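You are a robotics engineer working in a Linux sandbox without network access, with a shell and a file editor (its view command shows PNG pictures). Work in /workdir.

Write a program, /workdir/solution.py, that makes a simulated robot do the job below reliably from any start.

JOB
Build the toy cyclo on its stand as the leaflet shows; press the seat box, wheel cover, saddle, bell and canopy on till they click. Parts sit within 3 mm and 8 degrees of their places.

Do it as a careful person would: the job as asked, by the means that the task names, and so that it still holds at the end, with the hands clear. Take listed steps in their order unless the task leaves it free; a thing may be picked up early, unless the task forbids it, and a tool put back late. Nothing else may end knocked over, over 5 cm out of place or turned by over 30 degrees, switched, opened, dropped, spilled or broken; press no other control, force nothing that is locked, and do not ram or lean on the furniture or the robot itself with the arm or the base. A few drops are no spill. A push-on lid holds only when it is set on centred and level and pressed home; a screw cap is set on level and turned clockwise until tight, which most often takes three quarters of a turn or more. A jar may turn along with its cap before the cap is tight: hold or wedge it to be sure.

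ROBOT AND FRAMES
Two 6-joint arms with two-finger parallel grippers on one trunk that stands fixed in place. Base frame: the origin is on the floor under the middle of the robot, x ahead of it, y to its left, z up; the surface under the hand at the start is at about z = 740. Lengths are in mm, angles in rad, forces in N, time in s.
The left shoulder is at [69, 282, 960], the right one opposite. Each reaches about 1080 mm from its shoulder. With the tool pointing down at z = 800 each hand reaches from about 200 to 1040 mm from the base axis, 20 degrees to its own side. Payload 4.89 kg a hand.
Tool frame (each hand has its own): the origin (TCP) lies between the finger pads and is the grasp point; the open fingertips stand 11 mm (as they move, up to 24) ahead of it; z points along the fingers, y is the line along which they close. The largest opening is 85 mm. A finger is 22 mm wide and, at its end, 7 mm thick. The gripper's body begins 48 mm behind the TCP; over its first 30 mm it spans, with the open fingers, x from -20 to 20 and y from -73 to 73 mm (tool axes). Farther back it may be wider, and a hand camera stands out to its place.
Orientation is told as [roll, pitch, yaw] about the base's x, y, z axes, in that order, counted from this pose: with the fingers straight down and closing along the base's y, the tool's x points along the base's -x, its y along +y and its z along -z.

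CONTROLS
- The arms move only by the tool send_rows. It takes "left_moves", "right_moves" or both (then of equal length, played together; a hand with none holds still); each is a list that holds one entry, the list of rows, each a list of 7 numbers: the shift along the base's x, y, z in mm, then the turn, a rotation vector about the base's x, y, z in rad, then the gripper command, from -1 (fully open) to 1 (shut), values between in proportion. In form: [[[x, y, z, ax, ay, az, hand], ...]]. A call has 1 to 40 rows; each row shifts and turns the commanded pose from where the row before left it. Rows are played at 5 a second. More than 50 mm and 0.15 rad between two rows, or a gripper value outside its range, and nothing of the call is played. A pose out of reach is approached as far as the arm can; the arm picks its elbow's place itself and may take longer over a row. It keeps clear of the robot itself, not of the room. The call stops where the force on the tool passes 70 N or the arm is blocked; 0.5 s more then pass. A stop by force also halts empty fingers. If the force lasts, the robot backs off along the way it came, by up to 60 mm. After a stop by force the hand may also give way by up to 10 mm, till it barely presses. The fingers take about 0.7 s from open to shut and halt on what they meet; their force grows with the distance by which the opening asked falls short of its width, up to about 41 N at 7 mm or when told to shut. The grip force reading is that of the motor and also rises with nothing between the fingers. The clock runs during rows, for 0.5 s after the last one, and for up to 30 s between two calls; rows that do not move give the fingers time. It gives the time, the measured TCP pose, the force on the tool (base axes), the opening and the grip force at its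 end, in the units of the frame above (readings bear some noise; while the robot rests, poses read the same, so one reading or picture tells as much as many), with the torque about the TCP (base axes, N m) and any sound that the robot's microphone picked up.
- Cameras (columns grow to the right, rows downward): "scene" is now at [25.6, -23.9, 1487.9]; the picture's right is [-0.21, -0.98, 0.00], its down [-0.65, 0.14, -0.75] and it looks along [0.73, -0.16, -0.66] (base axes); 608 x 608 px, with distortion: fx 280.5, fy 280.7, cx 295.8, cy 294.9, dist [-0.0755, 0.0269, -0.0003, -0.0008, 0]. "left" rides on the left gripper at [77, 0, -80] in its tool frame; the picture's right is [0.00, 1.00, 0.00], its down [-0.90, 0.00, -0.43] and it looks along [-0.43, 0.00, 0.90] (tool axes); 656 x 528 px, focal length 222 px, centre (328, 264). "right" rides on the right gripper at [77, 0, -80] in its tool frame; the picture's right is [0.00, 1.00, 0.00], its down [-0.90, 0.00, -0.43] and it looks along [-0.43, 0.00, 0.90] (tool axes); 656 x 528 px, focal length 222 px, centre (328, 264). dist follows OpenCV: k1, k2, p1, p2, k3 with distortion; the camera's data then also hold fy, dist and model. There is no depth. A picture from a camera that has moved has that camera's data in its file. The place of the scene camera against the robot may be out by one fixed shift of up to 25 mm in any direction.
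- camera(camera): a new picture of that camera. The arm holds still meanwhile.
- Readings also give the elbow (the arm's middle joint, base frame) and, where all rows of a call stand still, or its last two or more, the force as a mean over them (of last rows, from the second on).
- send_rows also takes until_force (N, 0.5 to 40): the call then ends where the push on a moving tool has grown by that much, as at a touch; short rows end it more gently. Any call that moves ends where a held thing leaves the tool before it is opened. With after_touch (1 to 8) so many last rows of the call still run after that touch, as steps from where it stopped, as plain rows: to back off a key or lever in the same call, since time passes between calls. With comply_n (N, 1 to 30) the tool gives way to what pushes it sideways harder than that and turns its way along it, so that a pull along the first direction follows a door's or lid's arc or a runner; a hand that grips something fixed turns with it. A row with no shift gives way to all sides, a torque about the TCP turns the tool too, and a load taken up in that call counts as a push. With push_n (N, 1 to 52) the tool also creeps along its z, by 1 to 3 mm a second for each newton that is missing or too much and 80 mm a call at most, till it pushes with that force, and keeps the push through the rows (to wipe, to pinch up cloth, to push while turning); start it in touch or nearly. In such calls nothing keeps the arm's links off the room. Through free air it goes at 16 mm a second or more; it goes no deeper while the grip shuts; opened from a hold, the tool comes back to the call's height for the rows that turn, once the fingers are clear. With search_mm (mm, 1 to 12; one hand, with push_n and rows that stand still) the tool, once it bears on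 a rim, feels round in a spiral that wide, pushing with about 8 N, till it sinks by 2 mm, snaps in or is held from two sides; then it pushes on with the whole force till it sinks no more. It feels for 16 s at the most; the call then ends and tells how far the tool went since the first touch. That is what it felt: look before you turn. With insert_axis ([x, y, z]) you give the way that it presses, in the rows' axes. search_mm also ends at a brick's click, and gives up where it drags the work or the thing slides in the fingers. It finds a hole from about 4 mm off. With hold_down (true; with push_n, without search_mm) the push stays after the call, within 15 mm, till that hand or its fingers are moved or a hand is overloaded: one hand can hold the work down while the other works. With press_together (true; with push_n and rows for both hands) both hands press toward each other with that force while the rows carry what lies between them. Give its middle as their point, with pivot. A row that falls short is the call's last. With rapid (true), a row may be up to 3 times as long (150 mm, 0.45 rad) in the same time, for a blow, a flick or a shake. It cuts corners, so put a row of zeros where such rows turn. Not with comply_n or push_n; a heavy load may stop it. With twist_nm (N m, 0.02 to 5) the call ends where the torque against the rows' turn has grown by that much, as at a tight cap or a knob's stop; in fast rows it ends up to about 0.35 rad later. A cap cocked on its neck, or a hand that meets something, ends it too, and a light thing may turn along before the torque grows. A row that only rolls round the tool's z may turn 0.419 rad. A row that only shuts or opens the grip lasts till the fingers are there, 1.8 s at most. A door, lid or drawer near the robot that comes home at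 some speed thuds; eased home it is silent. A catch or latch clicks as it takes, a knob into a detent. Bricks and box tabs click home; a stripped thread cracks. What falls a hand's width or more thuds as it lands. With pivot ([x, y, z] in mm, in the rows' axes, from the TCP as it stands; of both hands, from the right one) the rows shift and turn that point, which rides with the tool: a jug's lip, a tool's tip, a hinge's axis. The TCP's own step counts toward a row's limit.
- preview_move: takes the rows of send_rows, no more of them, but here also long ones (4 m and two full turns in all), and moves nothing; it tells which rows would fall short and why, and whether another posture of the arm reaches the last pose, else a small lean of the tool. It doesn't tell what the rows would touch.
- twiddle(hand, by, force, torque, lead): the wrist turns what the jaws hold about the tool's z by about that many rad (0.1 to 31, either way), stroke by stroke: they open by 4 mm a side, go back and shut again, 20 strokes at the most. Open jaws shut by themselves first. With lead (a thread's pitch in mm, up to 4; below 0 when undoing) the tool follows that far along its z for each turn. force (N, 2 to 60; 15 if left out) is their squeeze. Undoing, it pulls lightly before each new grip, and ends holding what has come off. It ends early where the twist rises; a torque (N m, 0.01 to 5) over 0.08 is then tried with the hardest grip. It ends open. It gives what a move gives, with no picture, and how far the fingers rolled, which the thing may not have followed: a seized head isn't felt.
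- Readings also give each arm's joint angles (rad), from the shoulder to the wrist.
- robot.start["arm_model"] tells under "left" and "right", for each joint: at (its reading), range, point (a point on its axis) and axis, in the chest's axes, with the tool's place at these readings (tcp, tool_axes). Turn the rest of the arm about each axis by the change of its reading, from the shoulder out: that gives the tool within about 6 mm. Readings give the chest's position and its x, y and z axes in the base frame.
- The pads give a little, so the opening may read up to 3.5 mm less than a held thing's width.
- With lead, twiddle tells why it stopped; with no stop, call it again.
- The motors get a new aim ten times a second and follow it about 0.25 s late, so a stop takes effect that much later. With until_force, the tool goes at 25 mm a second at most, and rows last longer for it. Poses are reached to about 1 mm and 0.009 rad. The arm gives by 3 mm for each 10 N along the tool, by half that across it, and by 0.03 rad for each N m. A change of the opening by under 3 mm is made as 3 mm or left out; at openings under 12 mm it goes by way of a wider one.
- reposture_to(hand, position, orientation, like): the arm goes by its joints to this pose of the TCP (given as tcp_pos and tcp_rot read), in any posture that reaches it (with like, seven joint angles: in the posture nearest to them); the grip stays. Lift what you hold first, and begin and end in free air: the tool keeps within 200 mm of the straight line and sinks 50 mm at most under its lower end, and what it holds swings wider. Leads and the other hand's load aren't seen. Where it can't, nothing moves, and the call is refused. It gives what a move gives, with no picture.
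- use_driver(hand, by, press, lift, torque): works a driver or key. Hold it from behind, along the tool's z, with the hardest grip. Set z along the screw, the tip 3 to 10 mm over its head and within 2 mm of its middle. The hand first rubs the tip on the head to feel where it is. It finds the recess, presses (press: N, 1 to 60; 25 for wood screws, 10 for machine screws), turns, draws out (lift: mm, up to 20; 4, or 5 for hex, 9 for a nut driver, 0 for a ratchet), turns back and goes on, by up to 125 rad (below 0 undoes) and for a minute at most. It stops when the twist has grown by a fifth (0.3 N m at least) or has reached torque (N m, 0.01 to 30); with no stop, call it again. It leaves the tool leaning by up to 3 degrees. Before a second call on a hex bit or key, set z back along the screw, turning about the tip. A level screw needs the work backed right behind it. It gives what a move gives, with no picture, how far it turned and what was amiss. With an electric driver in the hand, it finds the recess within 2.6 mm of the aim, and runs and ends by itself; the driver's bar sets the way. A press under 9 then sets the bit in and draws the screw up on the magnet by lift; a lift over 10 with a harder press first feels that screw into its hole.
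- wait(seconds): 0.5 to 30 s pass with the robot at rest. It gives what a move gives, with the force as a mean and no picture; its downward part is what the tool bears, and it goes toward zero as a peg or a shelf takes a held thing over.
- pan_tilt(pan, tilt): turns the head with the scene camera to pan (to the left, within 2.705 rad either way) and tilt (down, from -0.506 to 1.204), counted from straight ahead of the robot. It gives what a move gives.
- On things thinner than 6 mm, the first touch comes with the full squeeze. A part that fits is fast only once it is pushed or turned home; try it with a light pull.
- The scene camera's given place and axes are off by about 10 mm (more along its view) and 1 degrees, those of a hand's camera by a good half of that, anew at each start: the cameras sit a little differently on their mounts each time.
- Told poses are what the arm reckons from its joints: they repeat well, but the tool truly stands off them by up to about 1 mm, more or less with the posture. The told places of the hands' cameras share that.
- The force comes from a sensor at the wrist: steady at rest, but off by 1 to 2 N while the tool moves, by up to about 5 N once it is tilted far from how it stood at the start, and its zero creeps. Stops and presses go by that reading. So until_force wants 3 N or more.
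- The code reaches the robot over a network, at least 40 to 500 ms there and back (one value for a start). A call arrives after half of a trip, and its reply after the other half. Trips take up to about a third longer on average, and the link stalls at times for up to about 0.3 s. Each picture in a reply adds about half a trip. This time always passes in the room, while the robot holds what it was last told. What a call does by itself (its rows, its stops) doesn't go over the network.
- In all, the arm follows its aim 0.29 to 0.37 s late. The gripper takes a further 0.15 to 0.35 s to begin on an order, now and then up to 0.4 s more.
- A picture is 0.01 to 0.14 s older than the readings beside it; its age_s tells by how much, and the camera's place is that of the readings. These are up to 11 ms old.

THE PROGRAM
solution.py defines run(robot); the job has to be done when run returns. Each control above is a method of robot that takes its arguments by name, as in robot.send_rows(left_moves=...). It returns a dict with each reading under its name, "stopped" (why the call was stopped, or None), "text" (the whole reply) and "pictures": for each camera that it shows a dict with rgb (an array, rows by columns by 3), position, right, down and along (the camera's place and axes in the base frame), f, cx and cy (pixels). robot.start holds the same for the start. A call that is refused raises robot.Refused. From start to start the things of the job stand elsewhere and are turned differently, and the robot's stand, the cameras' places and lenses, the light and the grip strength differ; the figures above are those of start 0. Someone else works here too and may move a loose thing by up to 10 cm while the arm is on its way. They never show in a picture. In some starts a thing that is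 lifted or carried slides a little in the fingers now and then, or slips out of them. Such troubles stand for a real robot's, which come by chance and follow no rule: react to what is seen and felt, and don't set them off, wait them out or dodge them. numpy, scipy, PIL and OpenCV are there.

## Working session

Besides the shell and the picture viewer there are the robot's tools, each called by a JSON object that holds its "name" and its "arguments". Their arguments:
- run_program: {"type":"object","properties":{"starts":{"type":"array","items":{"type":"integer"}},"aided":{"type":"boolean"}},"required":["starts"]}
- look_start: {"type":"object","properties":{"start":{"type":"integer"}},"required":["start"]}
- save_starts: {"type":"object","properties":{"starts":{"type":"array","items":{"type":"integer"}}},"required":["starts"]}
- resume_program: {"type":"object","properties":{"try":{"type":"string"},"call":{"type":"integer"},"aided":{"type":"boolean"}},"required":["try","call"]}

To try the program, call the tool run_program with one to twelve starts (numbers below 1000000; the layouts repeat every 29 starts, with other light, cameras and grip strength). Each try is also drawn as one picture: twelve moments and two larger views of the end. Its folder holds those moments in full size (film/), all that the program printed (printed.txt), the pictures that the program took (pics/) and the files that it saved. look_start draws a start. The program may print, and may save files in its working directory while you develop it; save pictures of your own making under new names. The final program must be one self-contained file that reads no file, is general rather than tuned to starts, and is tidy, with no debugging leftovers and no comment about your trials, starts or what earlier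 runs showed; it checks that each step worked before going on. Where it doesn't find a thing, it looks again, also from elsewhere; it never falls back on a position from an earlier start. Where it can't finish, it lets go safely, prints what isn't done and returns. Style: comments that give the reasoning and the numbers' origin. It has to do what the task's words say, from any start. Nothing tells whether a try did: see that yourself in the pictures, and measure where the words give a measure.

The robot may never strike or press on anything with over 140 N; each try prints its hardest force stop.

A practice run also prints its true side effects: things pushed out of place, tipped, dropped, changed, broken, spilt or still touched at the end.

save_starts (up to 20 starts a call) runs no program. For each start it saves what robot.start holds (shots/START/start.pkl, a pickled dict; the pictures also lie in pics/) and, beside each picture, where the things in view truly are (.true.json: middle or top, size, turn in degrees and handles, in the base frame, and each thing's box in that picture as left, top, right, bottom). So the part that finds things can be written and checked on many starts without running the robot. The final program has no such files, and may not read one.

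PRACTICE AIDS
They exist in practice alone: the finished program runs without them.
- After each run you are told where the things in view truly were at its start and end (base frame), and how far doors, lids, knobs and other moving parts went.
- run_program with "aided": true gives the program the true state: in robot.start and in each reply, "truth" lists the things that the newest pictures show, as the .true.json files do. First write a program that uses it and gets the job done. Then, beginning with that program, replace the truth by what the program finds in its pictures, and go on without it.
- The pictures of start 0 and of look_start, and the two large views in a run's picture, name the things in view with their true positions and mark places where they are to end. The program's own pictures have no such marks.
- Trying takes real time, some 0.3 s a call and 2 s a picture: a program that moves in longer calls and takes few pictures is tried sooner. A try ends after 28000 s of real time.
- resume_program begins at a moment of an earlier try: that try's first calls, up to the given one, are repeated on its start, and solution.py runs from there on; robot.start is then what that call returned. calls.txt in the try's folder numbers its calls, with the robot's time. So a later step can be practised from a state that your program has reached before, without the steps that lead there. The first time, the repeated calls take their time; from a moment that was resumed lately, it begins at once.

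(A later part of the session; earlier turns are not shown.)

```bash
cd /workdir && cat src/h_job.py
```

```text
# ----------------------------------------------------------------------------
# The job
# ----------------------------------------------------------------------------

SURVEY_Z = TABLE_Z + 320  # the fingertips pass 40 mm above the leaflet
# x, y and forward pitch of the survey's pictures; each sees about 480 mm along x and 1000 along y.
SURVEY = {"left": [(520, 100, 0), (760, 100, 0.2), (760, 380, 0.2), (520, 380, 0)],
          "right": [(520, -170, 0), (760, -170, 0.2), (760, -480, 0.2), (520, -480, 0)]}
# Plainly coloured things first: what is known can't be mistaken for the next thing.
SEARCH_ORDER = ("leaflet", "loaded rack", "frame", "wheel cover", "seat pad", "canopy", "handlebar",
                "backrest", "seat box", "saddle", "footrest", "bell")
MOUNT_SHIFT, MOUNT_TURN = (4, 4, 8), 0.012  # how far a hand camera may sit from its told place
REGRASP_COST = 1.5  # as bad as a tilt of 35 degrees
HOLD_POINT = (-22, 0, 27.8)  # on the seat box, in front of its square peg
ENTRY = PEG_HEIGHT + 3  # a part this far above its place is just clear of the pegs


def plausible(area_share, support):
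    """Right finds show 0.4 to 0.95 of their paint and 0.5 to 0.95 of their borders; wrong ones under 0.3."""
    return area_share > 0.22 and support.share > 0.42 and support.borders > 15


class Job:
    def __init__(self, robot):
        self.arms = [Arm(robot, "left"), Arm(robot, "right")]
        self.poses = {}  # of all that is known
        self.built = []  # the parts that sit in their places
        self.held = None  # the part in the hand: its name, the arm, its pose in the tool's axes
        self.lost = {}  # parts that have strayed: where each was last, and whether it has fallen

    def other(self, arm):
        return self.arms[arm is self.arms[0]]

    def room(self, without=None):
        return Room({name: T for name, T in self.poses.items() if name != without})

    def place(self, name):
        return self.poses["stand"] @ pose(CYCLO_ON_STAND + PLACES[name])

    def loose(self):
        return [name for name in PLACES if name in self.poses and name not in self.built]

    def freedom(self, name, shift):
        """How a loose thing may differ from its pose; one in the rack can slide and turn on its axle."""
        T = self.poses[name]
        if name in IN_RACK and norm(T[:3, 3] - (self.poses["rack"] @ IN_RACK[name])[:3, 3]) < 8:
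            return Freedom([name], (0.7, 2, 0.7), (0.01, 0.05, 0.02), T)
        return on_table(name, T, shift)

    # ---- Moving ------------------------------------------------------------

    def travel(self, arm, goal):
        name, _, grip = self.held if self.held and self.held[1] is arm else (None, None, None)
        way = self.room(without=name).way(arm, goal, self.other(arm), name and (SHAPES[name], grip))
        if way is None:
            raise Trouble(f"no free way for the {arm.side} arm")
        arm.follow(way)

    def park(self, arm):
        home = pose((400, arm.outside * 490, SURVEY_Z), TOOL_DOWN)
        if gap(arm.tool, home)[0] > 20:
            self.travel(arm, home)

    def look_at(self, arm, point, distance, yaw):
        """A picture of a point, from straight above if the arm reaches there, else from nearer the shoulder."""
        outward = unit((point - arm.base) * (1, 1, 0))
        room = self.room()
        for pitch, more in itertools.product((0, 0.25, 0.5, 0.75), (0, 60)):
            axes = rot(pitch * np.cross(outward, Z)) @ rot(yaw * Z) @ TOOL_DOWN
            T = pose(point - (distance + more) * axes[:, 2], axes)
            if arm.joints(T) is not None and room.way(arm, T, self.other(arm)):
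                self.travel(arm, T)
                return [arm.look()]
        return []

    # ---- Looking -----------------------------------------------------------

    def survey(self, offset):
        """Pictures of the whole table, taken above all that can stand on it."""
        views = []
        for arm in self.arms[::-1]:
            arm.move(pose((460, arm.outside * 490, SURVEY_Z), TOOL_DOWN))
        for arm in self.arms:
            for x, y, pitch in SURVEY[arm.side]:
                arm.move(pose((x + offset[0], y + offset[1], SURVEY_Z), rot(-pitch * Y) @ TOOL_DOWN))
                views.append(arm.look())
        return views

    def calibrate(self, views, names, reaches):
        """Fits the cameras' mounts together with the named things."""
        for view in views:
            view.mount = next(arm.mount for arm in self.arms if arm.side == view.side)
        mounts = [Freedom([view for view in views if view.side == arm.side], MOUNT_SHIFT, MOUNT_TURN) for arm in self.arms]
        poses, support = fit(views, {name: self.poses[name] for name in names},
                             mounts + [self.freedom(name, 8) for name in names], reaches)
        self.poses.update(poses)
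        for arm, mount in zip(self.arms, mounts):
            arm.mount = arm.mount @ mount.motion
        return support

    def recognise(self, canvases, name, fallen=False):
        """Searches pictures for a thing, upright first unless it has fallen; tells whether it was found."""
        known = {other: T for other, T in self.poses.items() if other != name}
        rests = resting_poses(name)
        if name not in PLACES:
            trials = [rests[:1]]
        else:
            trials = [rests] if fallen or name == "saddle" else [rests[:1], rests]
        for trial in trials:
            T, area_share, support = find(canvases, name, known, trial)
            if plausible(area_share, support):
                if name == "loaded rack":
                    self.poses.update({"rack": T} | {part: T @ U for part, U in IN_RACK.items()})
                else:
                    self.poses[name] = T
                return True
        return False

    def take_stock(self):
        """Finds everything, and measures how the hand cameras truly sit."""
        missing = list(SEARCH_ORDER)
        for offset in ((0, 0), (-60, -50), (40, 50)):
            views = self.survey(offset)
            if "stand" not in self.poses:
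                # The stand is large enough to be found before the cameras are calibrated.
                T = find([Canvas(view) for view in views], "stand", {}, resting_poses("stand")[:1])[0]
                if T is None:
                    continue
                self.poses["stand"] = T
                self.calibrate(views, ["stand"], (14, 9, 5, 3))
            canvases = [Canvas(view) for view in views]
            if not self.recognise(canvases, "stand"):
                del self.poses["stand"]
                continue
            missing = [name for name in missing if not self.recognise(canvases, name)]
            if not missing:
                break
        if not {"stand", "leaflet", "rack"} <= set(self.poses):
            raise Trouble("the stand, the rack or the leaflet isn't to be seen")
        # Only pictures with the hand turned tell a shifted camera from a shifted table.
        middle = apply(self.poses["stand"], SHAPES["stand"].middle)
        for arm in self.arms[::-1]:
            self.park(self.other(arm))
            for yaw in (1.5, -1.5):
                views += self.look_at(arm, middle, 130, yaw)
        self.calibrate(views, [name for name in self.poses if name != "leaflet"], (10, 6, 3, 2))

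    def lose(self, name, near, fallen):
        del self.poses[name]
        self.lost[name] = near, fallen

    def seek(self, name, near=None, fallen=True):
        """Looks for a part that isn't where it was: round that place, then all over the table."""
        if near is not None:
            arm = min(self.arms, key=lambda a: norm(a.base - near))
            self.park(self.other(arm))
            arm.set_opening(FULL_OPENING)
            spot = np.r_[near[:2], TABLE_Z]
            views = [view for yaw in (1.0, 0, -1.0) for view in self.look_at(arm, spot, 220, yaw)]
            if views and self.recognise([Canvas(view) for view in views], name, fallen):
                return
        for offset in ((0, 0), (-60, -50)):
            for arm in self.arms:
                self.park(arm)
                arm.set_opening(FULL_OPENING)
            if self.recognise([Canvas(view) for view in self.survey(offset)], name, fallen):
                return
        raise Trouble(f"the {name} isn't to be seen")

    def review(self, view, target, reach):
        """Brings the loose things within reach of a close picture up to date; someone may have moved one."""
        eye, expected = view.camera[:3, 3], self.poses[target]
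        near = [name for name in self.loose() if name == target or norm(self.poses[name][:3, 3] - eye) < reach]
        poses, support = fit([view], self.poses, [self.freedom(name, 2.5) for name in near], (6, 4, 2))
        gone = [name for name in near if support[name].share < 0.33 and (name == target or support[name].borders > 30)]
        self.poses[target] = poses[target]
        for name in gone:
            self.lose(name, self.poses[name][:3, 3], False)
        if gone:
            raise Trouble(f"not where it was: {', '.join(gone)}")
        distance, angle = gap(poses[target], expected)
        if distance > 3 or angle > 0.1:
            raise Trouble(f"the {target} lies otherwise than planned")

    def sight(self, view, name, T, freedom, reaches):
        """Fits a part together with the cyclo so far. Gives its pose, where the cyclo seems shifted to, and support.

        The arm's own error of up to 1 mm shows as that shift, and so drops out.
        """
        cyclo = Freedom(["stand"] + self.built, 1.0, 0.002, pose(self.place(name)[:3, 3]))
        poses, support = fit([view], {**self.poses, name: T}, [freedom, cyclo], reaches)
        return poses[name], poses["stand"] @ inv(self.poses["stand"]), support[name]

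    # ---- Planning ----------------------------------------------------------

    def free_spots(self, name, room):
        """Places for setting a part down, among the things' places and so surely on the table."""
        grid = np.mgrid[380:800:25, -400:400:25].reshape(2, -1).T
        inside = (grid @ self.table[:, :2].T + self.table[:, 2]).max(1) < -SHAPES[name].radius / 2
        grid = grid[inside]
        free = np.minimum(cKDTree(room.points[:, :2]).query(grid)[0] - SHAPES[name].radius, 70)
        score = free - 0.05 * norm(grid - self.poses[name][:2, 3]) - 0.05 * norm(grid - (550, 0))
        states = np.c_[grid, np.zeros((len(grid), 2))]
        return [grid[k] for k in distinct(states, score, 150, 3) if free[k] > 12]

    def plan(self, name):
        """The next carry of a part: straight to its place if a good grasp serves both ends."""
        room, start = self.room(without=name), self.poses[name]
        goals = [self.place(name) @ same for same in SAME_AFTER[name]]
        spots, rests = self.free_spots(name, room), resting_poses(name)

        def on_spots(rest):
            return lying([rest], np.array([(*spot, k * np.pi / 4, 0) for spot in spots for k in range(8)]).reshape(-1, 4))

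        def by_way_of_standing(start, worst=np.inf):
            """A carry that stands the part upright on a free spot, from where it can be put on."""
            ends = list(on_spots(rests[0]))
            while ends and (hop := room.best_hop(self.arms, name, start, ends, False, worst - 1.2)):
                if room.best_hop(self.arms, name, hop.end.part, goals, True, worst - hop.cost):
                    return hop
                ends = [end for end in ends if end is not hop.end.part]
            return None

        direct = room.best_hop(self.arms, name, start, goals, True)
        if direct and name in IN_RACK:  # set down, these would roll or tip
            return direct
        if hop := by_way_of_standing(start, direct.cost - REGRASP_COST if direct else np.inf) or direct:
            return hop
        # Hemmed in or upside down: first into the open, on the side that it lies on if that will do.
        for rest in sorted(rests, key=lambda rest: -rest[2, :3] @ start[2, :3]):
            for end in on_spots(rest):
                hop = room.best_hop(self.arms, name, start, [end], False)
                if hop and by_way_of_standing(end):
                    return hop
        raise Trouble(f"no grasp reaches the {name}")

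    # ---- Handling ----------------------------------------------------------

    def pick_up(self, name, hop):
        arm = hop.arm
        self.park(self.other(arm))
        if hop.start.opening < arm.opening - 3:
            arm.set_opening(hop.start.opening)
        tool = self.poses[name] @ hop.grasp.tool
        out = way_out(tool)
        self.travel(arm, shifted(tool, LOOK_BACK * out))
        arm.set_opening(hop.start.opening)
        self.review(arm.look(), name, 330)
        tool = self.poses[name] @ hop.grasp.tool
        arm.move(shifted(tool, 50 * out))
        try:
            if arm.move(tool, step=5, until_force=5):
                raise Trouble(f"the fingers met something on their way to the {name}")
            self.review(arm.look(), name, 0)
            tool = self.poses[name] @ hop.grasp.tool
            if gap(arm.tool, tool)[0] > 0.8:
                arm.move(tool)
            arm.set_opening(0)
            if not -3.5 < arm.opening - hop.grasp.width < 2:
                raise Trouble(f"the fingers closed to {arm.opening:.0f} mm, not {hop.grasp.width:.0f}, on the {name}")
        except Trouble:
            self.back_out(arm, hop.start.opening)
            raise
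        self.held = name, arm, inv(arm.tool) @ self.poses[name]
        arm.move(shifted(arm.tool, self.room(without=name).rise(name, self.poses[name]) * Z), step=12)

    def back_out(self, arm, opening):
        arm.set_opening(opening)
        arm.move(shifted(arm.tool, LOOK_BACK * way_out(arm.tool)), step=15)

    def let_go(self, opening):
        name, arm, grip = self.held
        self.poses[name], self.held = arm.tool @ grip, None
        self.back_out(arm, opening)

    def measure_grip(self):
        """Measures how the part lies in the fingers, where it may have slid; gives the cyclo's seeming shift."""
        name, arm, grip = self.held
        view, fits = arm.look(), []
        for sunk in (0, 6, 12):
            T = shifted(arm.tool @ grip, -sunk * way_out(arm.tool))
            sliding = Freedom([name], (3, 0.7, 3), (0.015, 0.06, 0.015), pose(apply(T, SHAPES[name].middle), arm.tool[:3, :3]))
            fits.append(self.sight(view, name, T, sliding, (8, 5, 3, 2)))
            if fits[-1][2].share > 0.62:
                break
        T, shift, support = max(fits, key=lambda f: f[2].evidence)
        self.held = name, arm, inv(arm.tool) @ T
        return shift

    def carry_over(self, goal):
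        name, arm, grip = self.held
        rise = self.room(without=name).rise(name, goal)
        self.travel(arm, shifted(goal, rise * Z) @ inv(grip))
        return rise

    def set_down(self, stop):
        self.carry_over(stop.part)
        self.measure_grip()
        name, arm, grip = self.held
        arm.move(shifted(stop.part, 6 * Z) @ inv(grip), step=8)
        arm.move(shifted(stop.part, -1.5 * Z) @ inv(grip), step=1, until_force=3)
        self.let_go(stop.opening)

    def line_up(self, goal, height):
        """Brings the held part just over its pegs; gives its place as this arm sees it."""
        for _ in range(4):
            seen = self.measure_grip() @ goal
            name, arm, grip = self.held
            distance, angle = gap(arm.tool @ grip, shifted(seen, height * Z))
            arm.move(shifted(seen, height * Z) @ inv(grip))
            if height == ENTRY and distance < 1.5 and angle < 1.5 * DEG:
                break
            if height != ENTRY:
                height = ENTRY
                arm.move(shifted(seen, height * Z) @ inv(grip), step=6, until_force=5)
        return seen

    def put_on(self, stop):
        height = self.carry_over(stop.part)
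        for aside in ((0, 0), (0, 0), (1, 0), (-1, 0), (0, 1), (0, -1)):
            seen = shifted(self.line_up(stop.part, height), (*aside, 0))
            name, arm, grip = self.held
            arm.clicked = False
            touched = arm.move(shifted(seen, (0.8 if name in CLICKING else 0) * Z) @ inv(grip), step=1.5, until_force=4)
            self.note("down", touched, (arm.tool @ grip - seen)[:3, 3], arm.force)
            if (arm.tool @ grip - seen)[2, 3] < 3:
                break
            height = ENTRY
            arm.move(shifted(seen, height * Z) @ inv(grip), step=6)
        else:
            raise Trouble(f"the {name} doesn't go onto its pegs")
        self.let_go(stop.opening)
        self.poses[name] = stop.part
        self.sits(arm.look(), name)
        self.built.append(name)
        if name in CLICKING and not arm.clicked:
            self.press_home(name, arm)

    def sits(self, view, name):
        goal = self.poses[name]
        resting = Freedom([name], 2, 0.04, pose(apply(goal, SHAPES[name].middle)))
        T, shift, support = self.sight(view, name, goal, resting, (6, 4, 2))
        off = inv(shift @ goal) @ T
        self.note("sits", off[:3, 3], rotvec(off) / DEG, round(support.share, 2), support.borders)

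    def touch(self, arm, point):
        """Sets the shut fingertips on a point of the cyclo, their narrow side along it."""
        axes = [self.poses["stand"][:3, :3] @ rot(yaw * Z) @ TOOL_DOWN for yaw in (np.pi / 2, -np.pi / 2)]
        tool = max((pose(point + fingertip(0) * Z, a) for a in axes), key=lambda T: T[0, 0] * -1)
        arm.set_opening(0)
        self.travel(arm, shifted(tool, 25 * Z))
        arm.move(shifted(tool, 8 * Z))
        touched = arm.move(shifted(tool, -4 * Z), step=1.5, until_force=3)
        self.note("touch", touched, (arm.tool - tool)[:3, 3])

    def press_home(self, name, arm):
        pressing = [arm]
        if name == "wheel cover":
            # It lies 56 mm behind the stand's rear post, so a push on it would lever the frame's front up.
            front = apply(self.place("seat box"), HOLD_POINT)
            holder = min(self.arms, key=lambda a: a.outside * self.poses["stand"][1, 0])
            arm = self.other(holder)
            pressing = [arm, holder]
            self.touch(holder, front)
            holder.send(np.zeros((5, 6)), push_n=25, hold_down=True)
        arm.clicked = False
        self.touch(arm, apply(self.place(name), CLICKING[name]))
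        z = arm.tool[2, 3]
        for force in (8, 12, 16, 22, 30, 40, 50):
            if arm.clicked:
                break
            arm.send(np.zeros((4, 6)), push_n=force)
            self.note("push", force, round(arm.tool[2, 3] - z, 2), arm.force, arm.clicked)
        for one in pressing:
            one.move(shifted(one.tool, 60 * Z), step=12)
        if not arm.clicked:
            raise Trouble(f"the {name} doesn't click")

    def note(self, *words):
        print("   ", *words)

    def advance(self, name):
        """One carry of a part toward its place."""
        while self.lost:
            stray, hint = self.lost.popitem()
            self.seek(stray, *hint)
        if name not in self.poses:
            self.seek(name)
        hop = self.hop = self.plan(name)
        self.pick_up(name, hop)
        self.put_on(hop.end) if hop.final else self.set_down(hop.end)

    def recover(self):
        """Empties the hand after a trouble."""
        if self.held:
            name, arm, grip = self.held
            if arm.opening < self.hop.grasp.width - 4:
                self.held = None
                self.lose(name, (arm.tool @ grip)[:3, 3], True)
                arm.move(shifted(arm.tool, LOOK_BACK * Z), step=15)
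            else:
                arm.move(shifted(arm.tool, 20 * Z))
                self.set_down(self.hop.start)

    def build(self):
        if not self.poses:
            self.take_stock()
            self.table = ConvexHull(self.room().points[:, :2]).equations
        for name in PLACES:
            for _ in range(8):
                if name in self.built:
                    break
                try:
                    self.advance(name)
                except Trouble as trouble:
                    print(f"{name}: {trouble}")
                    self.recover()
            else:
                raise Trouble(f"gave up on the {name}")
        middle = apply(self.place("frame"), (70, 0, 60))
        arm = self.arms[1]
        self.park(self.arms[0])
        arm.set_opening(FULL_OPENING)
        for yaw in (0, 3):
            for view in self.look_at(arm, middle, 150, yaw):
                for name in PLACES:
                    self.note(name)
                    self.built.remove(name)
                    self.sits(view, name)
                    self.built.append(name)
        for arm in self.arms:
            self.park(arm)


def run(robot):
    Job(robot).build()
```

```bash
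cd /workdir && cat src/z_dev.py res.py e2.py sb.py lk.py
```

```text
# ---- dev hooks (not part of the final program) ----
import pickle, time, traceback
np.set_printoptions(precision=2, suppress=True, linewidth=170)
def _show(T): return f"{np.round(T[:3,3],1)} {np.round(Rotation.from_matrix(T[:3,:3]).as_euler('xyz',degrees=True),1)}"
class _Spy:
    def __init__(s, robot): s.r, s.start, s.n, s.truth, s.last, s.Refused, s.t, s.aim = robot, robot.start, globals().get('CALL0', 0), {}, None, robot.Refused, 0, {}
    def __getattr__(s, k):
        def call(**a):
            d = getattr(s.r, k)(**a); s.n += 1
            for t in d.get('truth', []): s.truth[t['name']] = t
            if 'heard' in d: print('   HEARD', s.n, d['heard'])
            if k == 'send_rows':
                side = 'left' if 'left_moves' in a else 'right'; rows = np.array(a[side + '_moves'][0]); p = np.array(d[side + '_tcp_pos'])
                with open('track.txt', 'a') as f: print(s.n, side, int(bool(d['stopped'])), int('push_n' in a), *rows[:, :3].sum(0).round(3), *p, *d[side + '_contact_force'], d[side + '_grip_width'], file=f)
            if k == 'camera': s.last = d['pictures'][a['camera']]
            else:
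                s.t = d['time_s']
                if d['stopped'] and ('until_force' not in a or 'as was asked' not in d['stopped']): print('   STOP', s.n, d['stopped'][:150])
            return d
        return call
_spy = None; _job = None
def _wrap(cls, k, after):
    f = getattr(cls, k)
    def g(self, *a, **kw):
        t = time.time(); r = f(self, *a, **kw); after(self, a, r, time.time() - t); return r
    setattr(cls, k, g)
def _looked(arm, a, view, t):
    view.n = _spy.n
    pickle.dump(dict(side=arm.side, tool=arm.tool, opening=arm.opening, mount=arm.mount, poses=dict(_job.poses), built=list(_job.built),
                     held=_job.held and (_job.held[0], _job.held[2]), pic={k: v for k, v in _spy.last.items() if k != 'rgb'}), open(f'look{_spy.n:03d}.pkl', 'wb'))
_wrap(Arm, 'look', _looked)
def _planned(j, a, h, t):
    tl = lambda s: round(np.degrees(np.arccos(-(s.part @ h.grasp.tool)[2, 2])))
    print(f"[{_spy.n}] {a[0]}: {h.arm.side} final={h.final} w={h.grasp.width} open {h.start.opening:.0f}/{h.end.opening:.0f} tilt {tl(h.start)}/{tl(h.end)} cost {h.start.cost:.1f}/{h.end.cost:.1f} cam {(h.grasp.tool[:3,0]).round(1)} at {h.start.part[:2,3].round()} ({t:.1f}s)")
_wrap(Job, 'plan', _planned)
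def _sighted(j, a, r, t):
    if j.held:
        d = inv(j.held[1].tool) @ r[0] @ inv(j.held[2]); m = apply(j.held[2], SHAPES[a[1]].middle)
        print(f"   [{a[0].n}] grip change {apply(d, m) - m} {rotvec(d) / DEG} shift {apply(r[1], j.place(a[1])[:3,3]) - j.place(a[1])[:3,3]} sup {r[2].share:.2f}/{r[2].borders:.0f}")
_wrap(Job, 'sight', _sighted)
_wrap(Job, 'calibrate', lambda j, a, r, t: print('   mounts', [_show(x.mount) for x in j.arms], {n[:6]: round(float(q.share), 2) for n, q in r.items()}))
_find = find
def find(c, name, known, rests):
    r = _find(c, name, known, rests)
    if not plausible(*r[1:]) or r[2].share < 0.55 or _job.built: print(f"   find {name} ({len(rests)}) area {r[1]:.2f} edges {r[2].share:.2f}/{r[2].borders:.0f}", r[0] is not None and _show(r[0]))
    return r
_advance = Job.advance
def _adv(j, name):
    pickle.dump(dict(poses=j.poses, built=j.built, lost=j.lost, table=j.table, arms=[(a.mount, a.grip) for a in j.arms], n=_spy.n), open(f'state{_spy.n:03d}.pkl', 'wb'))
    return _advance(j, name)
Job.advance = _adv
_init = Job.__init__
def _new(self, robot):
    global _job
    _job = self; _init(self, robot)
    if st := globals().get('RESUME'):
        self.poses, self.built, self.lost, self.table = st['poses'], st['built'], st['lost'], st['table']
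        for a, (m, g) in zip(self.arms, st['arms']): a.mount, a.grip = m, g
Job.__init__ = _new
_run = run
def run(robot):
    global _spy
    _spy = _Spy(robot); t = time.time()
    try: _run(_spy)
    except Exception: traceback.print_exc(file=__import__('sys').stdout)
    print(f'calls {_spy.n} sim {_spy.t:.0f}s real {time.time() - t:.0f}s')
# res.py <run prefix> <call>: dev build that resumes from that run's saved state
import sys,glob,pickle,base64
src=''.join(open(f).read() for f in sorted(glob.glob('src/[a-z]_*.py')))
run=glob.glob(f'runs/{sys.argv[1]}*')[0]; st=pickle.load(open(f'{run}/state{int(sys.argv[2]):03d}.pkl','rb'))
src+=f"\nimport base64\nRESUME=pickle.loads(base64.b64decode({base64.b64encode(pickle.dumps(st))!r})); CALL0={st['n']}\n"
if len(sys.argv)>3: src+=open(sys.argv[3]).read()
open('solution.py','w').write(src); print(run,st['built'])
def _run(robot):
    j=Job(robot); j.lost={}
    name='canopy'; hop=j.hop=j.plan(name); j.pick_up(name,hop); arm=hop.arm
    seen=j.line_up(hop.end.part,j.carry_over(hop.end.part)); grip=j.held[2]
    arm.move(shifted(seen,0.8*Z)@inv(grip),step=1.5,until_force=4); print((arm.tool@grip-seen)[:3,3],arm.force)
    arm.clicked=False
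    for f in (8,12,16,20):
        if not arm.clicked: arm.send(np.zeros((4,6)),push_n=f); print(f,(arm.tool@grip-seen)[:3,3],arm.force,arm.clicked)
    def tr():
        arm.look()
        for n in ('canopy','backrest'): t=_spy.truth[n]; print('   truth',n,t['centre'],t['tilt'],t['foot_top_z'])
    arm.move(shifted(arm.tool,(0.3*arm.force[2])*Z)); print('unload',(arm.tool@grip-seen)[:3,3],arm.force); tr()
    for k,(ang,fw) in enumerate(((1.2,0.5),(2.5,0.8),(4,1.0))):
        piv=apply(seen,(34,0,9)); base=seen@inv(grip)
        T=shifted(turned(base,ang*DEG*seen[:3,1],piv),-fw*seen[:3,0]+0.3*Z)
        arm.move(T); print('lean',ang,(arm.tool-base)[:3,3],rotvec(arm.tool@inv(base))/DEG,arm.force); tr()
        arm.set_opening(74); tr()
        _spy.wait(seconds=10); tr()
        arm.move(base); arm.set_opening(0); print(arm.opening); tr()
        break
    arm.set_opening(74); arm.move(shifted(arm.tool,70*Z)); tr()
def sub(f,a,b,n=1):
    f='/workdir/src/'+f; s=open(f).read(); assert s.count(a)==n,(f,a,s.count(a)); open(f,'w').write(s.replace(a,b))
def cut(f,a,b,new):
    """replace from the start of a up to the start of b (or the end)"""
    f='/workdir/src/'+f; s=open(f).read(); i=s.index(a); j=s.index(b,i+1) if b else len(s); open(f,'w').write(s[:i]+new+s[j:])
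# lk.py run n1 n2 ... : overlay of the model on saved looks (env S scale, C crop or P part, N columns, RAW)
from dev import *
def look(run,n):
    if not os.path.isdir(run): run=glob.glob(f'/workdir/runs/{run}*')[0]
    d=pickle.load(open(f'{run}/look{n:03d}.pkl','rb')); L=sorted(glob.glob(f'{run}/look*.pkl'),key=lambda f:int(f.split('look')[-1][:-4])); F=[f for f in sorted(glob.glob(f'{run}/pics/*.png'),key=lambda f:int(os.path.basename(f).split('_')[0])) if '/000_' not in f and 'scene' not in f]; f=F[len(F)-len(L)+L.index(f'{run}/look{n:03d}.pkl')]
    v=View(dict(d['pic'],rgb=cv2.imread(f)[:,:,::-1]),d['side']); v.mount=d['mount']; v.hand=[(hand_in_view(round(d['opening'])),d['tool'])]; v.n=n
    P=dict(d['poses'])
    if d['held']: P[d['held'][0]]=d['tool']@d['held'][1]
    return v,P,d
def looks(run): return sorted(int(f.split('look')[-1][:-4]) for f in glob.glob(glob.glob(f'/workdir/runs/{run}*')[0]+'/look*.pkl'))
def zoom(v,P,name,size=440,raw=False,T=None):
    T=P[name] if T is None else T
    px=v.project(apply(T,SHAPES[name].corners)); c=(px.min(0)+px.max(0))/2; h=max((px.max(0)-px.min(0)).max()/2*1.25,20); S=size/(2*h)
    M=np.array([[S,0,size/2-S*c[0]],[0,S,size/2-S*c[1]]]); im=cv2.warpAffine((255*(v.rgb[:,:,::-1]/255)**0.8).astype('u1'),M,(size,size),flags=cv2.INTER_CUBIC)
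    if not raw:
        pts,ac,due,cr=outline(v,SHAPES[name],T,[(SHAPES[m],U) for m,U in P.items() if m!=name])
        for p,k in zip(v.project(apply(T,pts))@M[:,:2].T+M[:,2],cr): cv2.circle(im,(int(round(p[0])),int(round(p[1]))),1,(255,255,0) if k else (255,0,255),-1)
    cv2.putText(im,str(v.n),(5,20),0,0.7,(0,255,0),2); return im
if __name__=='__main__':
    ims=[]; S=float(os.environ.get('S',1)); crop=eval(os.environ.get('C','(0,0,656,450)'))
    for n in map(int,sys.argv[2:]):
        v,P,d=look(sys.argv[1],n)
        if os.environ.get('P'):
            name=os.environ['P']; T=P.get(name); 
            if T is None: T=last
            last=T; ims.append(zoom(v,P,name,raw=bool(os.environ.get('RAW')),T=T)); continue
        im=overlay(v,P if not os.environ.get('RAW') else {},S,crop).copy(); cv2.putText(im,str(n),(5,20),0,0.7,(0,255,0),2); ims.append(im)
    cv2.imwrite('v/a.png',tile(ims,int(os.environ.get('N',3))))
```

```bash
cd /workdir && cat dev.py t8.py t12.py t9.py; ls runs; ls runs/012_start34 | head -20; cat runs/012_start34/printed.txt | cut -c1-200 | head -150
```

```text
import pickle,glob,json,sys,os,time
for _f in sorted(glob.glob('/workdir/src/[a-y]_*.py')): exec(compile(open(_f).read(),_f,'exec'))
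np.set_printoptions(precision=2,suppress=True,linewidth=170)
def loadview(f):
    d=pickle.load(open(f,'rb')); side,p=list(d['pictures'].items())[0]
    v=View(p,side); v.d=d; v.name=os.path.basename(f)[:-4]; return v
def tile(ims,cols):
    h=max(i.shape[0] for i in ims); w=max(i.shape[1] for i in ims)
    ims=[np.pad(i,((0,h-i.shape[0]),(0,w-i.shape[1]),(0,0))) for i in ims]
    while len(ims)%cols: ims.append(np.zeros_like(ims[0]))
    return np.vstack([np.hstack(ims[i:i+cols]) for i in range(0,len(ims),cols)])
def yawpose(x,y,z,deg): return pose((x,y,z),rot(Z*deg*DEG))
def survey(s):
    out,te,ts=pickle.load(open(f'/workdir/runs/008_start{s}/survey.pkl','rb'))
    views=[]
    for side,p,tool,op in out:
        v=View(p,side); v.hand=[(hand_in_view(round(op)),tool)]; views.append(v)
    return views,te
def truth_poses(te):
    P={}
    for n,t in te.items():
        n={'cyclo frame':'frame'}.get(n,n); c=np.array(t['centre']); R=rot(Z*t['yaw']*DEG)
        if n=='leaflet':
            R=rot(Z*(t['yaw']-90)*DEG); P[n]=pose(np.r_[c[:2],740]+R@(96.5,0,0),R); continue
        if n=='saddle' and t['tilt']>45: continue
        if n in('single wheel','pedal crank','front wheel pair'): P[n]=pose(c,R@rot(-15*DEG*Y)); continue
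        m=SHAPES[n].middle
        P[n]=pose(np.r_[c[:2],740]-R@(m[0],m[1],0),R)
    if 'single wheel' in P: P['rack']=yawpose(*P['single wheel'][:2,3],740,-90)
    return P
def overlay(v,poses,S=1,crop=None,names=None):
    im=cv2.resize(v.rgb[:,:,::-1].clip(0,255).astype('u1'),None,fx=S,fy=S,interpolation=cv2.INTER_CUBIC)
    for n,T in poses.items():
        if names and n not in names: continue
        pts,ac,due,cr=outline(v,SHAPES[n],T,[(SHAPES[m],U) for m,U in poses.items() if m!=n])
        for p,c in zip((v.project(apply(T,pts))+0.5)*S,cr):
            x,y=int(p[0]),int(p[1]); im[y:y+1+(S>2),x:x+1+(S>2)]=(255,255,0) if c else (255,0,255)
    if crop is not None: im=im[int(crop[1]*S):int(crop[3]*S),int(crop[0]*S):int(crop[2]*S)]
    return im
def show(T): return f"{np.round(T[:3,3],1)} {np.round(Rotation.from_matrix(T[:3,:3]).as_euler('xyz',degrees=True),1)}"
STARTS=[29,32,34,36,37,40,42,45,51,52]
# offline planning on survey data
from dev import *
class R: pass
res=pickle.load(open('fit8.pkl','rb'))
for s in map(int,sys.argv[1:]):
    r=R(); r.start=pickle.load(open('shots/3/start.pkl','rb')); j=Job(r)
    if not os.path.exists(f'poses{s}.pkl'):
        views,te=survey(s)
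        for v,m in zip(views,res[s][1]): v.mount=m
        C=[Canvas(v) for v in views]
        for n in ("stand",)+SEARCH_ORDER: assert j.recognise(C,n),n
        pickle.dump(j.poses,open(f'poses{s}.pkl','wb'))
    j.poses=pickle.load(open(f'poses{s}.pkl','rb'))
    j.table = ConvexHull(j.room().points[:, :2]).equations
    print(s)
    for n in PLACES:
        for _ in range(3):
            t=time.time(); h=j.plan(n); tl = lambda s: round(np.degrees(np.arccos(-(s.part @ h.grasp.tool)[2, 2])))
            print(f"  {n}: {h.arm.side} final={h.final} w={h.grasp.width} open {h.start.opening:.0f}/{h.end.opening:.0f} tilt {tl(h.start)}/{tl(h.end)} cost {h.start.cost:.1f}/{h.end.cost:.1f} cam {(h.grasp.tool[:3,0]).round(1)} at {h.start.part[:2,3].round()} ({time.time()-t:.1f}s)")
            j.poses[n]=h.end.part
            if h.final: break
        j.built.append(n)
# support of true and displaced poses in recorded looks
from lk import *
import dev, collections
data=[]
for run in ('012_start32','012_start34'):
    for n in looks(run):
        v,P,d=look(run,n)
        if len(P)<16 or (run.endswith('32') and n>119) or n%3: continue
        for name in PLACES:
            if name in d['built'] or (d['held'] and d['held'][0]==name): continue
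            if norm(P[name][:3,3]-v.camera[:3,3])<330 and v.inside(v.project(apply(P[name],SHAPES[name].middle)),20): data.append((v,P,name))
print(len(data))
for shades in (((0,1),),((0,1),(0.35,0.8),(0.7,0.8)),((0,1),(0.35,0.7),(0.7,0.6)),((0,1),(0.6,0.8))):
    dev.SHADES=shades; res=collections.defaultdict(list); rng=np.random.default_rng(0)
    for v,P,name in data:
        out=[]
        for k in range(2):
            a=rng.uniform(0,6.28); T=shifted(turned(P[name],k*rng.normal()*0.3*Z,P[name][:3,3]),k*rng.uniform(12,30)*np.array((np.cos(a),np.sin(a),0)))
            s=fit([v],{**P,name:T},[on_table(name,T,2.5)],(6,4,2))[1][name]; out.append(s.share if s.borders>25 else np.nan)
        res[name].append(out)
    print(shades)
    for name,r in res.items():
        r=np.array(r); print(f'  {name:18s}{len(r):3d} true',np.nanpercentile(r[:,0],(0,10,50)),'wrong',np.nanpercentile(r[:,1],(50,90,100)))
from dev import *
class R: pass
def why(room,a,n,g,P):
    T=P@g.tool; s=room.stop(a,n,g,P)
    return (int(a.joints(T) is not None),int(a.joints(shifted(T,70*way_out(T))) is not None),np.round(room.clearance(hand_solids(round(g.width)),T),1).tolist(),round(float(clearance(hand_solids(round(g.width)),T,apply(P,SHAPES[n].points))),1),int(room.has_room_for(a,T)),s and (s.opening,round(float(s.cost),1)))
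for st in (36,51):
    r=R(); r.start=pickle.load(open('shots/3/start.pkl','rb')); j=Job(r); j.poses=pickle.load(open(f'poses{st}.pkl','rb'))
    j.table = ConvexHull(j.room().points[:, :2]).equations
    if st==51:
        n='single wheel'; j.poses['frame']=j.place('frame'); room=j.room(n); print(j.place(n)[:3,3])
        for g in grasps(n):
            T=j.place(n)@g.tool
            if tilt_cost(T)<9 and g.cost==0 and T[1,2]<0 and g.tool[1,1]>0: print(T[:3,2],why(room,j.arms[0],n,g,j.place(n)))
    for n in list(PLACES)[:7]: j.poses[n]=j.place(n); j.built.append(n)
    n='saddle'; room=j.room(n); print(j.free_spots(n,room), show(j.poses['stand']), show(j.poses[n]), room.wall)
    c=0
    for g in grasps(n):
        T=j.poses[n]@g.tool
        if tilt_cost(T)<9 and g.width>40 and -0.75<g.tool[2,2]<-0.65 and g.tool[0,1]>0:
            print(g.cost,g.tool[:3,2],g.tool[:3,0],why(room,j.arms[1],n,g,j.poses[n]))
002_start1
004_start2
005_start2
006_start2
007_start2
008_start29
008_start32
008_start34
008_start36
008_start37
008_start40
008_start42
008_start45
008_start51
008_start52
009_start32
010_start32
011_start32
011_start34
012_start32
012_start34
013_start34
014_start34
calls.txt
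film
film.png
look004.pkl
look006.pkl
look008.pkl
look010.pkl
look012.pkl
look014.pkl
look016.pkl
look018.pkl
look022.pkl
look024.pkl
look026.pkl
look028.pkl
look030.pkl
look032.pkl
look034.pkl
look036.pkl
look039.pkl
   find stand (1) area 0.86 edges 0.34/1741 [569.5 121.9 740.2] [  0.1  -0.  -90.5]
   mounts ['[-0.7 -2.8 13. ] [ 0.  -0.2 -0.5]', '[ 0.2  1.7 -1.9] [-0.2  0.  -0.6]'] {'stand': 0.83}
   find seat box (1) area 0.86 edges 0.34/216 [ 346.8 -370.7  740.2] [ 0.  -0.  75.7]
   find seat box (7) area 0.86 edges 0.38/218 [ 348.1 -367.3  771.2] [-179.5    1.1 -103.5]
   find seat box (1) area 0.76 edges 0.46/242 [ 347.6 -369.4  740.1] [-0.  -0.  75.9]
   mounts ['[-2.1 -1.8 13. ] [-0.1 -0.1 -0.5]', '[-1.3  3.2 -1.6] [-0.2 -0.  -0.6]'] {'stand': 0.79, 'rack': 0.79, 'single': 0.65, 'pedal ': 0.79, 'front ': 0.78, 'frame': 0.67, 'wheel ': 0.76, 'seat 
[46] frame: left final=True w=21.8 open 42/42 tilt 0/0 cost 0.7/0.7 cam [-1.  0.  0.] at [393. 132.] (2.3s)
   [58] grip change [ 0.6  -0.51 -0.02] [ 0.07 -0.04  0.09] shift [-0.01  0.15  0.31] sup 0.84/464
   [61] grip change [-0.4   0.46  0.21] [-0.03  0.12  0.1 ] shift [ 0.14  0.11 -0.03] sup 0.85/461
    down False [ 0.25 -0.39  0.88] [-0.2  0.4 -0.7]
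    sits [ 0.21 -0.05 -0.4 ] [ 0.05 -0.03  0.22] 0.9 649.0
[66] front wheel pair: left final=True w=9.3 open 29/29 tilt 8/7 cost 0.6/0.7 cam [-1.   0.   0.1] at [716. 374.] (1.3s)
   [77] grip change [ 0.22  0.44 -0.29] [0.22 0.18 0.54] shift [0.08 0.01 0.23] sup 0.68/350
   [80] grip change [-0.01  0.29 -0.01] [0.35 0.26 0.12] shift [ 0.23 -0.07  0.41] sup 0.63/361
    down False [-0.29 -0.33  0.42] [0.1 0.2 1.8]
    sits [-0.34 -0.57 -0.21] [-1.2  -0.01 -0.1 ] 0.66 251.0
[85] pedal crank: left final=True w=36 open 56/56 tilt 15/0 cost 1.2/0.8 cam [ 1. -0.  0.] at [526. 376.] (4.2s)
   [96] grip change [-0.33 -0.91  0.01] [ 0.06  0.54 -0.13] shift [0.52 0.26 0.34] sup 0.53/132
   [96] grip change [-0.44 -0.92  0.23] [-0.01  0.78 -0.15] shift [0.52 0.26 0.34] sup 0.52/133
   [96] grip change [ 0.92 -0.15 11.15] [-0.05 -0.14 -0.01] shift [0.52 0.26 0.33] sup 0.05/148
   [99] grip change [ 0.15 -0.25  0.43] [-0.01 -0.49  0.  ] shift [0.56 0.14 0.17] sup 0.46/122
   [99] grip change [-0.01 -0.25  0.75] [ 0.03 -0.24  0.01] shift [0.56 0.14 0.17] sup 0.46/122
   [99] grip change [-1.03  0.45  8.77] [ 0.31  2.24 -0.15] shift [0.56 0.14 0.17] sup 0.04/121
    down False [ 0.11 -0.    0.14] [-0.6 -0.7  0.7]
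    sits [ 0.84  0.11 -0.49] [-1.08  1.16 -0.13] 0.59 125.0
[104] single wheel: left final=True w=9.3 open 29/29 tilt 15/0 cost 0.9/1.1 cam [ 1. -0.  0.] at [611. 376.] (3.8s)
   [116] grip change [ 1.37  0.46 -0.2 ] [0.04 0.63 0.54] shift [ 0.53 -0.21 -0.07] sup 0.67/66
   [119] grip change [-0.53 -0.3   0.35] [ 0.02  0.38 -0.06] shift [ 0.41 -0.28 -0.12] sup 0.41/68
   [119] grip change [-0.84 -0.28  0.62] [-0.07 -0.04  0.03] shift [ 0.42 -0.28 -0.12] sup 0.40/69
   [119] grip change [-2.81  0.83  9.73] [ 0.32 -0.16  0.36] shift [ 0.41 -0.28 -0.11] sup 0.10/176
    down False [0.19 0.14 0.83] [ 0.  -0.4  2. ]
    sits [1.75 0.28 1.74] [ 0.98  0.15 -1.3 ] 0.41 101.0
[124] seat box: right final=True w=67.6 open 85/82 tilt 0/0 cost 0.5/0.9 cam [-0.  1.  0.] at [ 349. -371.] (1.7s)
   [135] grip change [ 0.08 -0.05 -0.29] [ 0.07  0.18 -0.07] shift [-0.07 -0.54 -0.04] sup 0.81/132
   [138] grip change [-0.12  0.11  0.23] [-0.05 -0.26  0.02] shift [-0.27 -0.6  -0.07] sup 0.71/128
    down True [-0.03 -0.19  7.46] [-0.6 -0.4 -0.6]
   [142] grip change [-0.01 -0.18 -0.23] [ 0.02 -0.04  0.09] shift [-0.16 -0.52 -0.19] sup 0.71/129
    down False [ 0.43 -0.    1.81] [-0.7 -0.2  1.1]
    sits [0.14 0.16 0.98] [0.57 0.37 0.15] 0.5 125.0
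    touch True [-0.04 -0.1   1.5 ]
    push 8 -0.1 [-2.1 -0.8  7.1] False
    push 12 -0.2 [-2.9 -1.7 11.3] False
    push 16 -0.4 [-3.4 -2.9 15.1] False
   HEARD 155 snap
    push 22 -1.6 [-5.6 -3.5 21.9] True
[156] wheel cover: right final=True w=46.8 open 67/67 tilt 0/0 cost 0.5/0.5 cam [ 1. -0.  0.] at [745. -83.] (0.3s)
   [166] grip change [0.02 0.83 0.6 ] [ 0.28 -0.12  0.25] shift [-0.36 -0.08  0.62] sup 0.66/133
   [169] grip change [-0.11  0.22 -0.79] [ 0.04 -0.12  0.01] shift [-0.52 -0.03  0.07] sup 0.72/123
    down False [ 0.03 -0.15  1.07] [-0.7  0.2  2.3]
    sits [-0.18  0.28  0.06] [ 0.31 -0.25  0.46] 0.8 134.0
    touch True [0.25 0.2  2.14]
    touch True [-0.25  0.38  0.65]
    push 8 -0.2 [-0.8 -0.3  6.3] False
    push 12 -0.3 [-2.  -0.9 10.8] False
    push 16 -0.4 [-3.3 -1.5 17.1] False
    push 22 -0.6 [-3.7 -1.8 21.3] False
   HEARD 188 snap
    push 30 -1.4 [-5.7 -2.9 28.8] True
[190] footrest: left final=True w=53.6 open 74/74 tilt 0/0 cost 0.5/0.8 cam [-1.  0.  0.] at [717. 255.] (0.4s)
   [202] grip change [-0.33  0.68  0.05] [-0.06  0.22 -0.2 ] shift [ 0.59 -0.51  0.66] sup 0.88/76
   [205] grip change [-0.24 -0.16  0.29] [-0.01 -0.13  0.06] shift [ 0.39 -0.8  -0.04] sup 0.90/81
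    down False [ 0.38  0.31 -0.03] [-0.4 -0.2  0.3]
    sits [-0.23  0.33  0.11] [ 0.01 -0.06  0.2 ] 0.94 107.0
[210] saddle: right final=True w=43.2 open 63/63 tilt 46/45 cost 2.9/2.9 cam [ 0.   0.7 -0.7] at [ 794. -383.] (0.4s)
   [223] grip change [-0.82  0.23  2.16] [ 0.17  1.04 -0.15] shift [ 0.59 -1.04  0.01] sup 0.57/178
   [223] grip change [-0.7   0.3   2.69] [ 0.38  3.51 -0.42] shift [ 0.58 -1.04  0.01] sup 0.61/198
   [223] grip change [7.55 0.15 8.71] [-0.05 -3.32  0.1 ] shift [ 0.58 -1.01  0.01] sup 0.28/154
   [226] grip change [-0.85  0.31  0.85] [ 0.02 -1.57  0.09] shift [ 0.32 -1.13 -0.  ] sup 0.55/168
   [226] grip change [5.74 0.24 4.4 ] [-0.12  1.47  0.28] shift [ 0.34 -1.17  0.01] sup 0.30/186
   [226] grip change [7.13 0.23 6.67] [-0.25 -4.65  0.3 ] shift [ 0.34 -1.17  0.  ] sup 0.28/149
   [228] grip change [ 0.43 -0.27  0.06] [ 0.14  0.59 -0.11] shift [ 0.39 -0.97 -0.15] sup 0.59/156
   [228] grip change [ 0.98 -0.24 -0.55] [ 0.16  1.83 -0.04] shift [ 0.4  -0.99 -0.14] sup 0.62/191
   [230] grip change [-0.45  0.27  0.25] [ 0.14 -0.8   0.04] shift [ 0.55 -1.22 -0.16] sup 0.60/174
   [230] grip change [5.82 0.16 4.2 ] [-0.09  1.84  0.31] shift [ 0.57 -1.24 -0.15] sup 0.32/188
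   [230] grip change [7.25 0.12 6.64] [-0.2  -4.48  0.26] shift [ 0.57 -1.23 -0.15] sup 0.29/152
    down True [0.05 0.09 5.82] [-0.7 -0.3  0. ]
   [234] grip change [ 0.19 -0.16  0.14] [ 0.11 -0.08  0.01] shift [ 0.53 -1.17 -0.05] sup 0.61/160
   [234] grip change [ 6.12 -0.29  4.51] [-0.17  2.57  0.33] shift [ 0.54 -1.18 -0.05] sup 0.33/160
   [234] grip change [ 7.62 -0.29  6.72] [-0.32 -3.89  0.35] shift [ 0.54 -1.19 -0.04] sup 0.30/150
    down True [0.44 0.11 5.15] [-0.7 -0.6  0.2]
   [238] grip change [-0.48 -0.1   0.8 ] [ 0.01 -0.64  0.2 ] shift [ 0.6  -1.02 -0.33] sup 0.56/169
   [238] grip change [ 6.59 -0.24  3.98] [-0.22  1.29  0.43] shift [ 0.61 -1.03 -0.33] sup 0.32/168
   [238] grip change [ 7.58 -0.22  6.46] [-0.34 -3.96  0.4 ] shift [ 0.61 -1.05 -0.32] sup 0.30/150
   [240] grip change [ 0.35  0.08 -0.57] [ 0.17  0.95 -0.02] shift [ 0.53 -1.16 -0.26] sup 0.62/162
   [240] grip change [ 5.95 -0.02  4.46] [-0.08  3.36  0.26] shift [ 0.53 -1.17 -0.26] sup 0.35/163
   [240] grip change [ 7.65 -0.06  6.22] [-0.21 -3.14  0.25] shift [ 0.53 -1.17 -0.27] sup 0.30/151
   [242] grip change [ 0.5   0.31 -0.24] [0.14 0.25 0.07] shift [ 0.77 -1.27 -0.33] sup 0.64/162
    down True [-1.21 -0.11  5.67] [-0.3 -0.3 -0.7]
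   [246] grip change [-1.09 -0.25  0.51] [ 0.09 -0.58  0.07] shift [ 0.56 -1.21 -0.25] sup 0.58/174
   [246] grip change [ 5.17 -0.34  4.45] [-0.13  2.44  0.33] shift [ 0.57 -1.23 -0.25] sup 0.36/158
   [246] grip change [ 6.95 -0.38  6.29] [-0.25 -4.53  0.31] shift [ 0.57 -1.23 -0.24] sup 0.30/149
    down True [0.27 0.21 5.34] [-0.7 -0.6 -1.1]
   [250] grip change [ 0.41 -0.14  0.55] [ 0.05 -0.2   0.14] shift [ 0.41 -1.2  -0.43] sup 0.56/171
   [250] grip change [ 1.68 -0.31 -3.57] [-0.86 -5.99  0.36] shift [ 0.41 -1.2  -0.43] sup 0.62/158
   [252] grip change [-1.42 -0.13  3.  ] [ 0.27  5.71 -0.26] shift [ 0.35 -0.85 -0.03] sup 0.55/179
   [252] grip change [ 1.36 -0.24  1.43] [ 0.1   2.29 -0.16] shift [ 0.35 -0.84 -0.04] sup 0.43/161
   [252] grip change [ 7.11 -0.23  7.88] [-0.14  0.61  0.12] shift [ 0.35 -0.86 -0.04] sup 0.38/149
   [254] grip change [-0.44  0.52  0.57] [ 0.27 -0.22 -0.14] shift [ 0.5  -1.25 -0.01] sup 0.57/169
   [254] grip change [6.43 0.4  4.06] [-0.07  1.32  0.28] shift [ 0.51 -1.27 -0.  ] sup 0.34/167
   [254] grip change [7.59 0.41 6.24] [-0.1  -3.98  0.16] shift [ 0.52 -1.26 -0.  ] sup 0.28/151
   [256] grip change [ 0.78 -0.27 -0.14] [ 0.17  0.63 -0.05] shift [ 0.37 -1.12 -0.2 ] sup 0.60/164
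   [256] grip change [ 0.85 -0.27 -0.16] [ 0.19  1.08 -0.07] shift [ 0.38 -1.12 -0.2 ] sup 0.62/190
    down True [ 0.5  -1.08  6.06] [-0.4 -0.3 -0.5]
   [260] grip change [-0.51  0.2   0.6 ] [ 0.1  -0.73  0.13] shift [ 0.51 -1.14 -0.26] sup 0.58/171
   [260] grip change [6.04 0.1  4.11] [-0.14  1.44  0.42] shift [ 0.53 -1.16 -0.26] sup 0.32/187
   [260] grip change [7.37 0.08 6.55] [-0.24 -4.6   0.39] shift [ 0.53 -1.17 -0.26] sup 0.29/150
   [262] grip change [ 0.26 -0.11 -0.96] [0.07 0.19 0.01] shift [ 0.63 -1.05 -0.05] sup 0.60/160
   [262] grip change [ 5.86 -0.2   3.93] [-0.12  2.48  0.35] shift [ 0.63 -1.05 -0.05] sup 0.31/187
   [262] grip change [ 7.33 -0.23  6.26] [-0.24 -3.52  0.32] shift [ 0.63 -1.06 -0.05] sup 0.29/146
    down True [0.11 0.42 6.37] [-0.4 -0.1 -0.7]
saddle: the saddle doesn't go onto its pegs
   [269] grip change [-0.1  -0.64 -0.46] [-0.4  -3.06  0.21] shift [0.   0.12 0.21] sup 0.58/168
   [269] grip change [-0.59 -0.64  0.62] [-0.19 -2.06 -0.06] shift [0.   0.12 0.21] sup 0.59/169
   [269] grip change [-0.89 -0.64  1.23] [-0.17 -1.67 -0.22] shift [0.   0.12 0.21] sup 0.58/170
[273] saddle: right final=True w=43.2 open 63/63 tilt 46/45 cost 2.9/2.9 cam [ 0.   0.7 -0.7] at [ 794. -383.] (0.3s)
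   [284] grip change [ 0.36  0.07 -0.16] [-0.15 -1.57 -0.04] shift [ 0.51 -1.12 -0.03] sup 0.63/166
   [287] grip change [-0.25  0.49  0.32] [-0.03  0.46 -0.09] shift [ 0.78 -1.17 -0.14] sup 0.59/157
   [287] grip change [0.43 0.48 3.04] [ 0.07 -4.59 -0.04] shift [ 0.78 -1.17 -0.14] sup 0.46/148
   [287] grip change [8.09 0.45 7.39] [ 0.06 -0.77  0.  ] shift [ 0.79 -1.2  -0.13] sup 0.37/153
    down False [0.04 0.1  1.25] [-2.2 -0.6  2.3]
    sits [-0.07 -0.22  1.02] [0.45 0.06 0.19] 0.85 108.0
    touch True [-0.5   0.15  1.27]
    push 8 -0.2 [-1.3 -0.9  8.8] False
    push 12 -0.1 [-1.8 -0.4 11.3] False
   HEARD 299 snap
    push 16 -1.1 [-3.4 -2.2 15.1] True
[300] seat pad: right final=True w=49.6 open 70/64 tilt 8/8 cost 0.6/1.5 cam [ 1.   0.  -0.1] at [ 872. -224.] (1.9s)
   [311] grip change [-0.56  0.41  0.5 ] [-0.38  3.15 -0.87] shift [0.42 0.06 0.73] sup 0.69/19
   [314] grip change [-0.07  0.13  0.48] [-0.2  -2.4  -0.24] shift [ 0.57 -0.15  0.62] sup 0.77/19
   [316] grip change [-0.19  0.07 -0.02] [-0.12  0.   -0.07] shift [ 0.42 -0.12  0.68] sup 0.81/20
    down False [ 0.22 -0.28 -0.4 ] [-0.6  0.5 -0.3]
    sits [-0.32  0.32 -0.94] [ 0.39  0.61 -0.89] 0.91 95.0
[321] handlebar: right final=True w=19.8 open 40/40 tilt 0/0 cost 0.5/1.2 cam [-0.  1.  0.] at [ 545. -392.] (0.9s)
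   [332] grip change [0.   0.68 0.04] [ 0.04  0.07 -0.04] shift [-0.01 -0.71  0.35] sup 0.68/144
   [335] grip change [ 0.37 -0.18  0.2 ] [-0.03  0.24 -0.2 ] shift [-0.01 -0.76  0.3 ] sup 0.69/143
    down False [0.55 0.15 0.24] [0.  0.  0.1]
    sits [ 0.03  0.14 -0.56] [0.17 0.45 0.17] 0.64 128.0
[340] bell: right final=True w=17.9 open 38/38 tilt 0/0 cost 0.5/1.1 cam [ 0.9 -0.5  0. ] at [ 434. -358.] (5.4s)
bell: the bell lies otherwise than planned
[344] bell: right final=True w=17.9 open 38/38 tilt 0/0 cost 0.5/1.1 cam [ 0.9 -0.5  0. ] at [ 433. -358.] (5.7s)
bell: the bell lies otherwise than planned
[352] bell: right final=True w=17.9 open 38/38 tilt 0/0 cost 0.5/1.1 cam [ 0.9 -0.5  0. ] at [ 433. -358.] (6.4s)
bell: the bell lies otherwise than planned
[360] bell: right final=True w=17.9 open 38/38 tilt 0/0 cost 0.5/1.1 cam [ 0.9 -0.5  0. ] at [ 433. -358.] (5.4s)
bell: the bell lies otherwise than planned
[368] bell: right final=True w=17.9 open 38/38 tilt 0/0 cost 0.5/1.1 cam [ 0.9 -0.5  0. ] at [ 433. -358.] (5.3s)
bell: the bell lies otherwise than planned
[376] bell: right final=True w=17.9 open 38/38 tilt 0/0 cost 0.5/1.1 cam [ 0.9 -0.5  0. ] at [ 433. -358.] (5.2s)
   [387] grip change [0.22 0.13 0.11] [-0.04 -0.04  0.01] shift [-0.   -0.78  0.32] sup 0.83/36
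   [390] grip change [ 0.57 -0.14 -1.09] [ 0.03  1.07 -0.  ] shift [ 0.1  -1.02  0.14] sup 0.86/34
```

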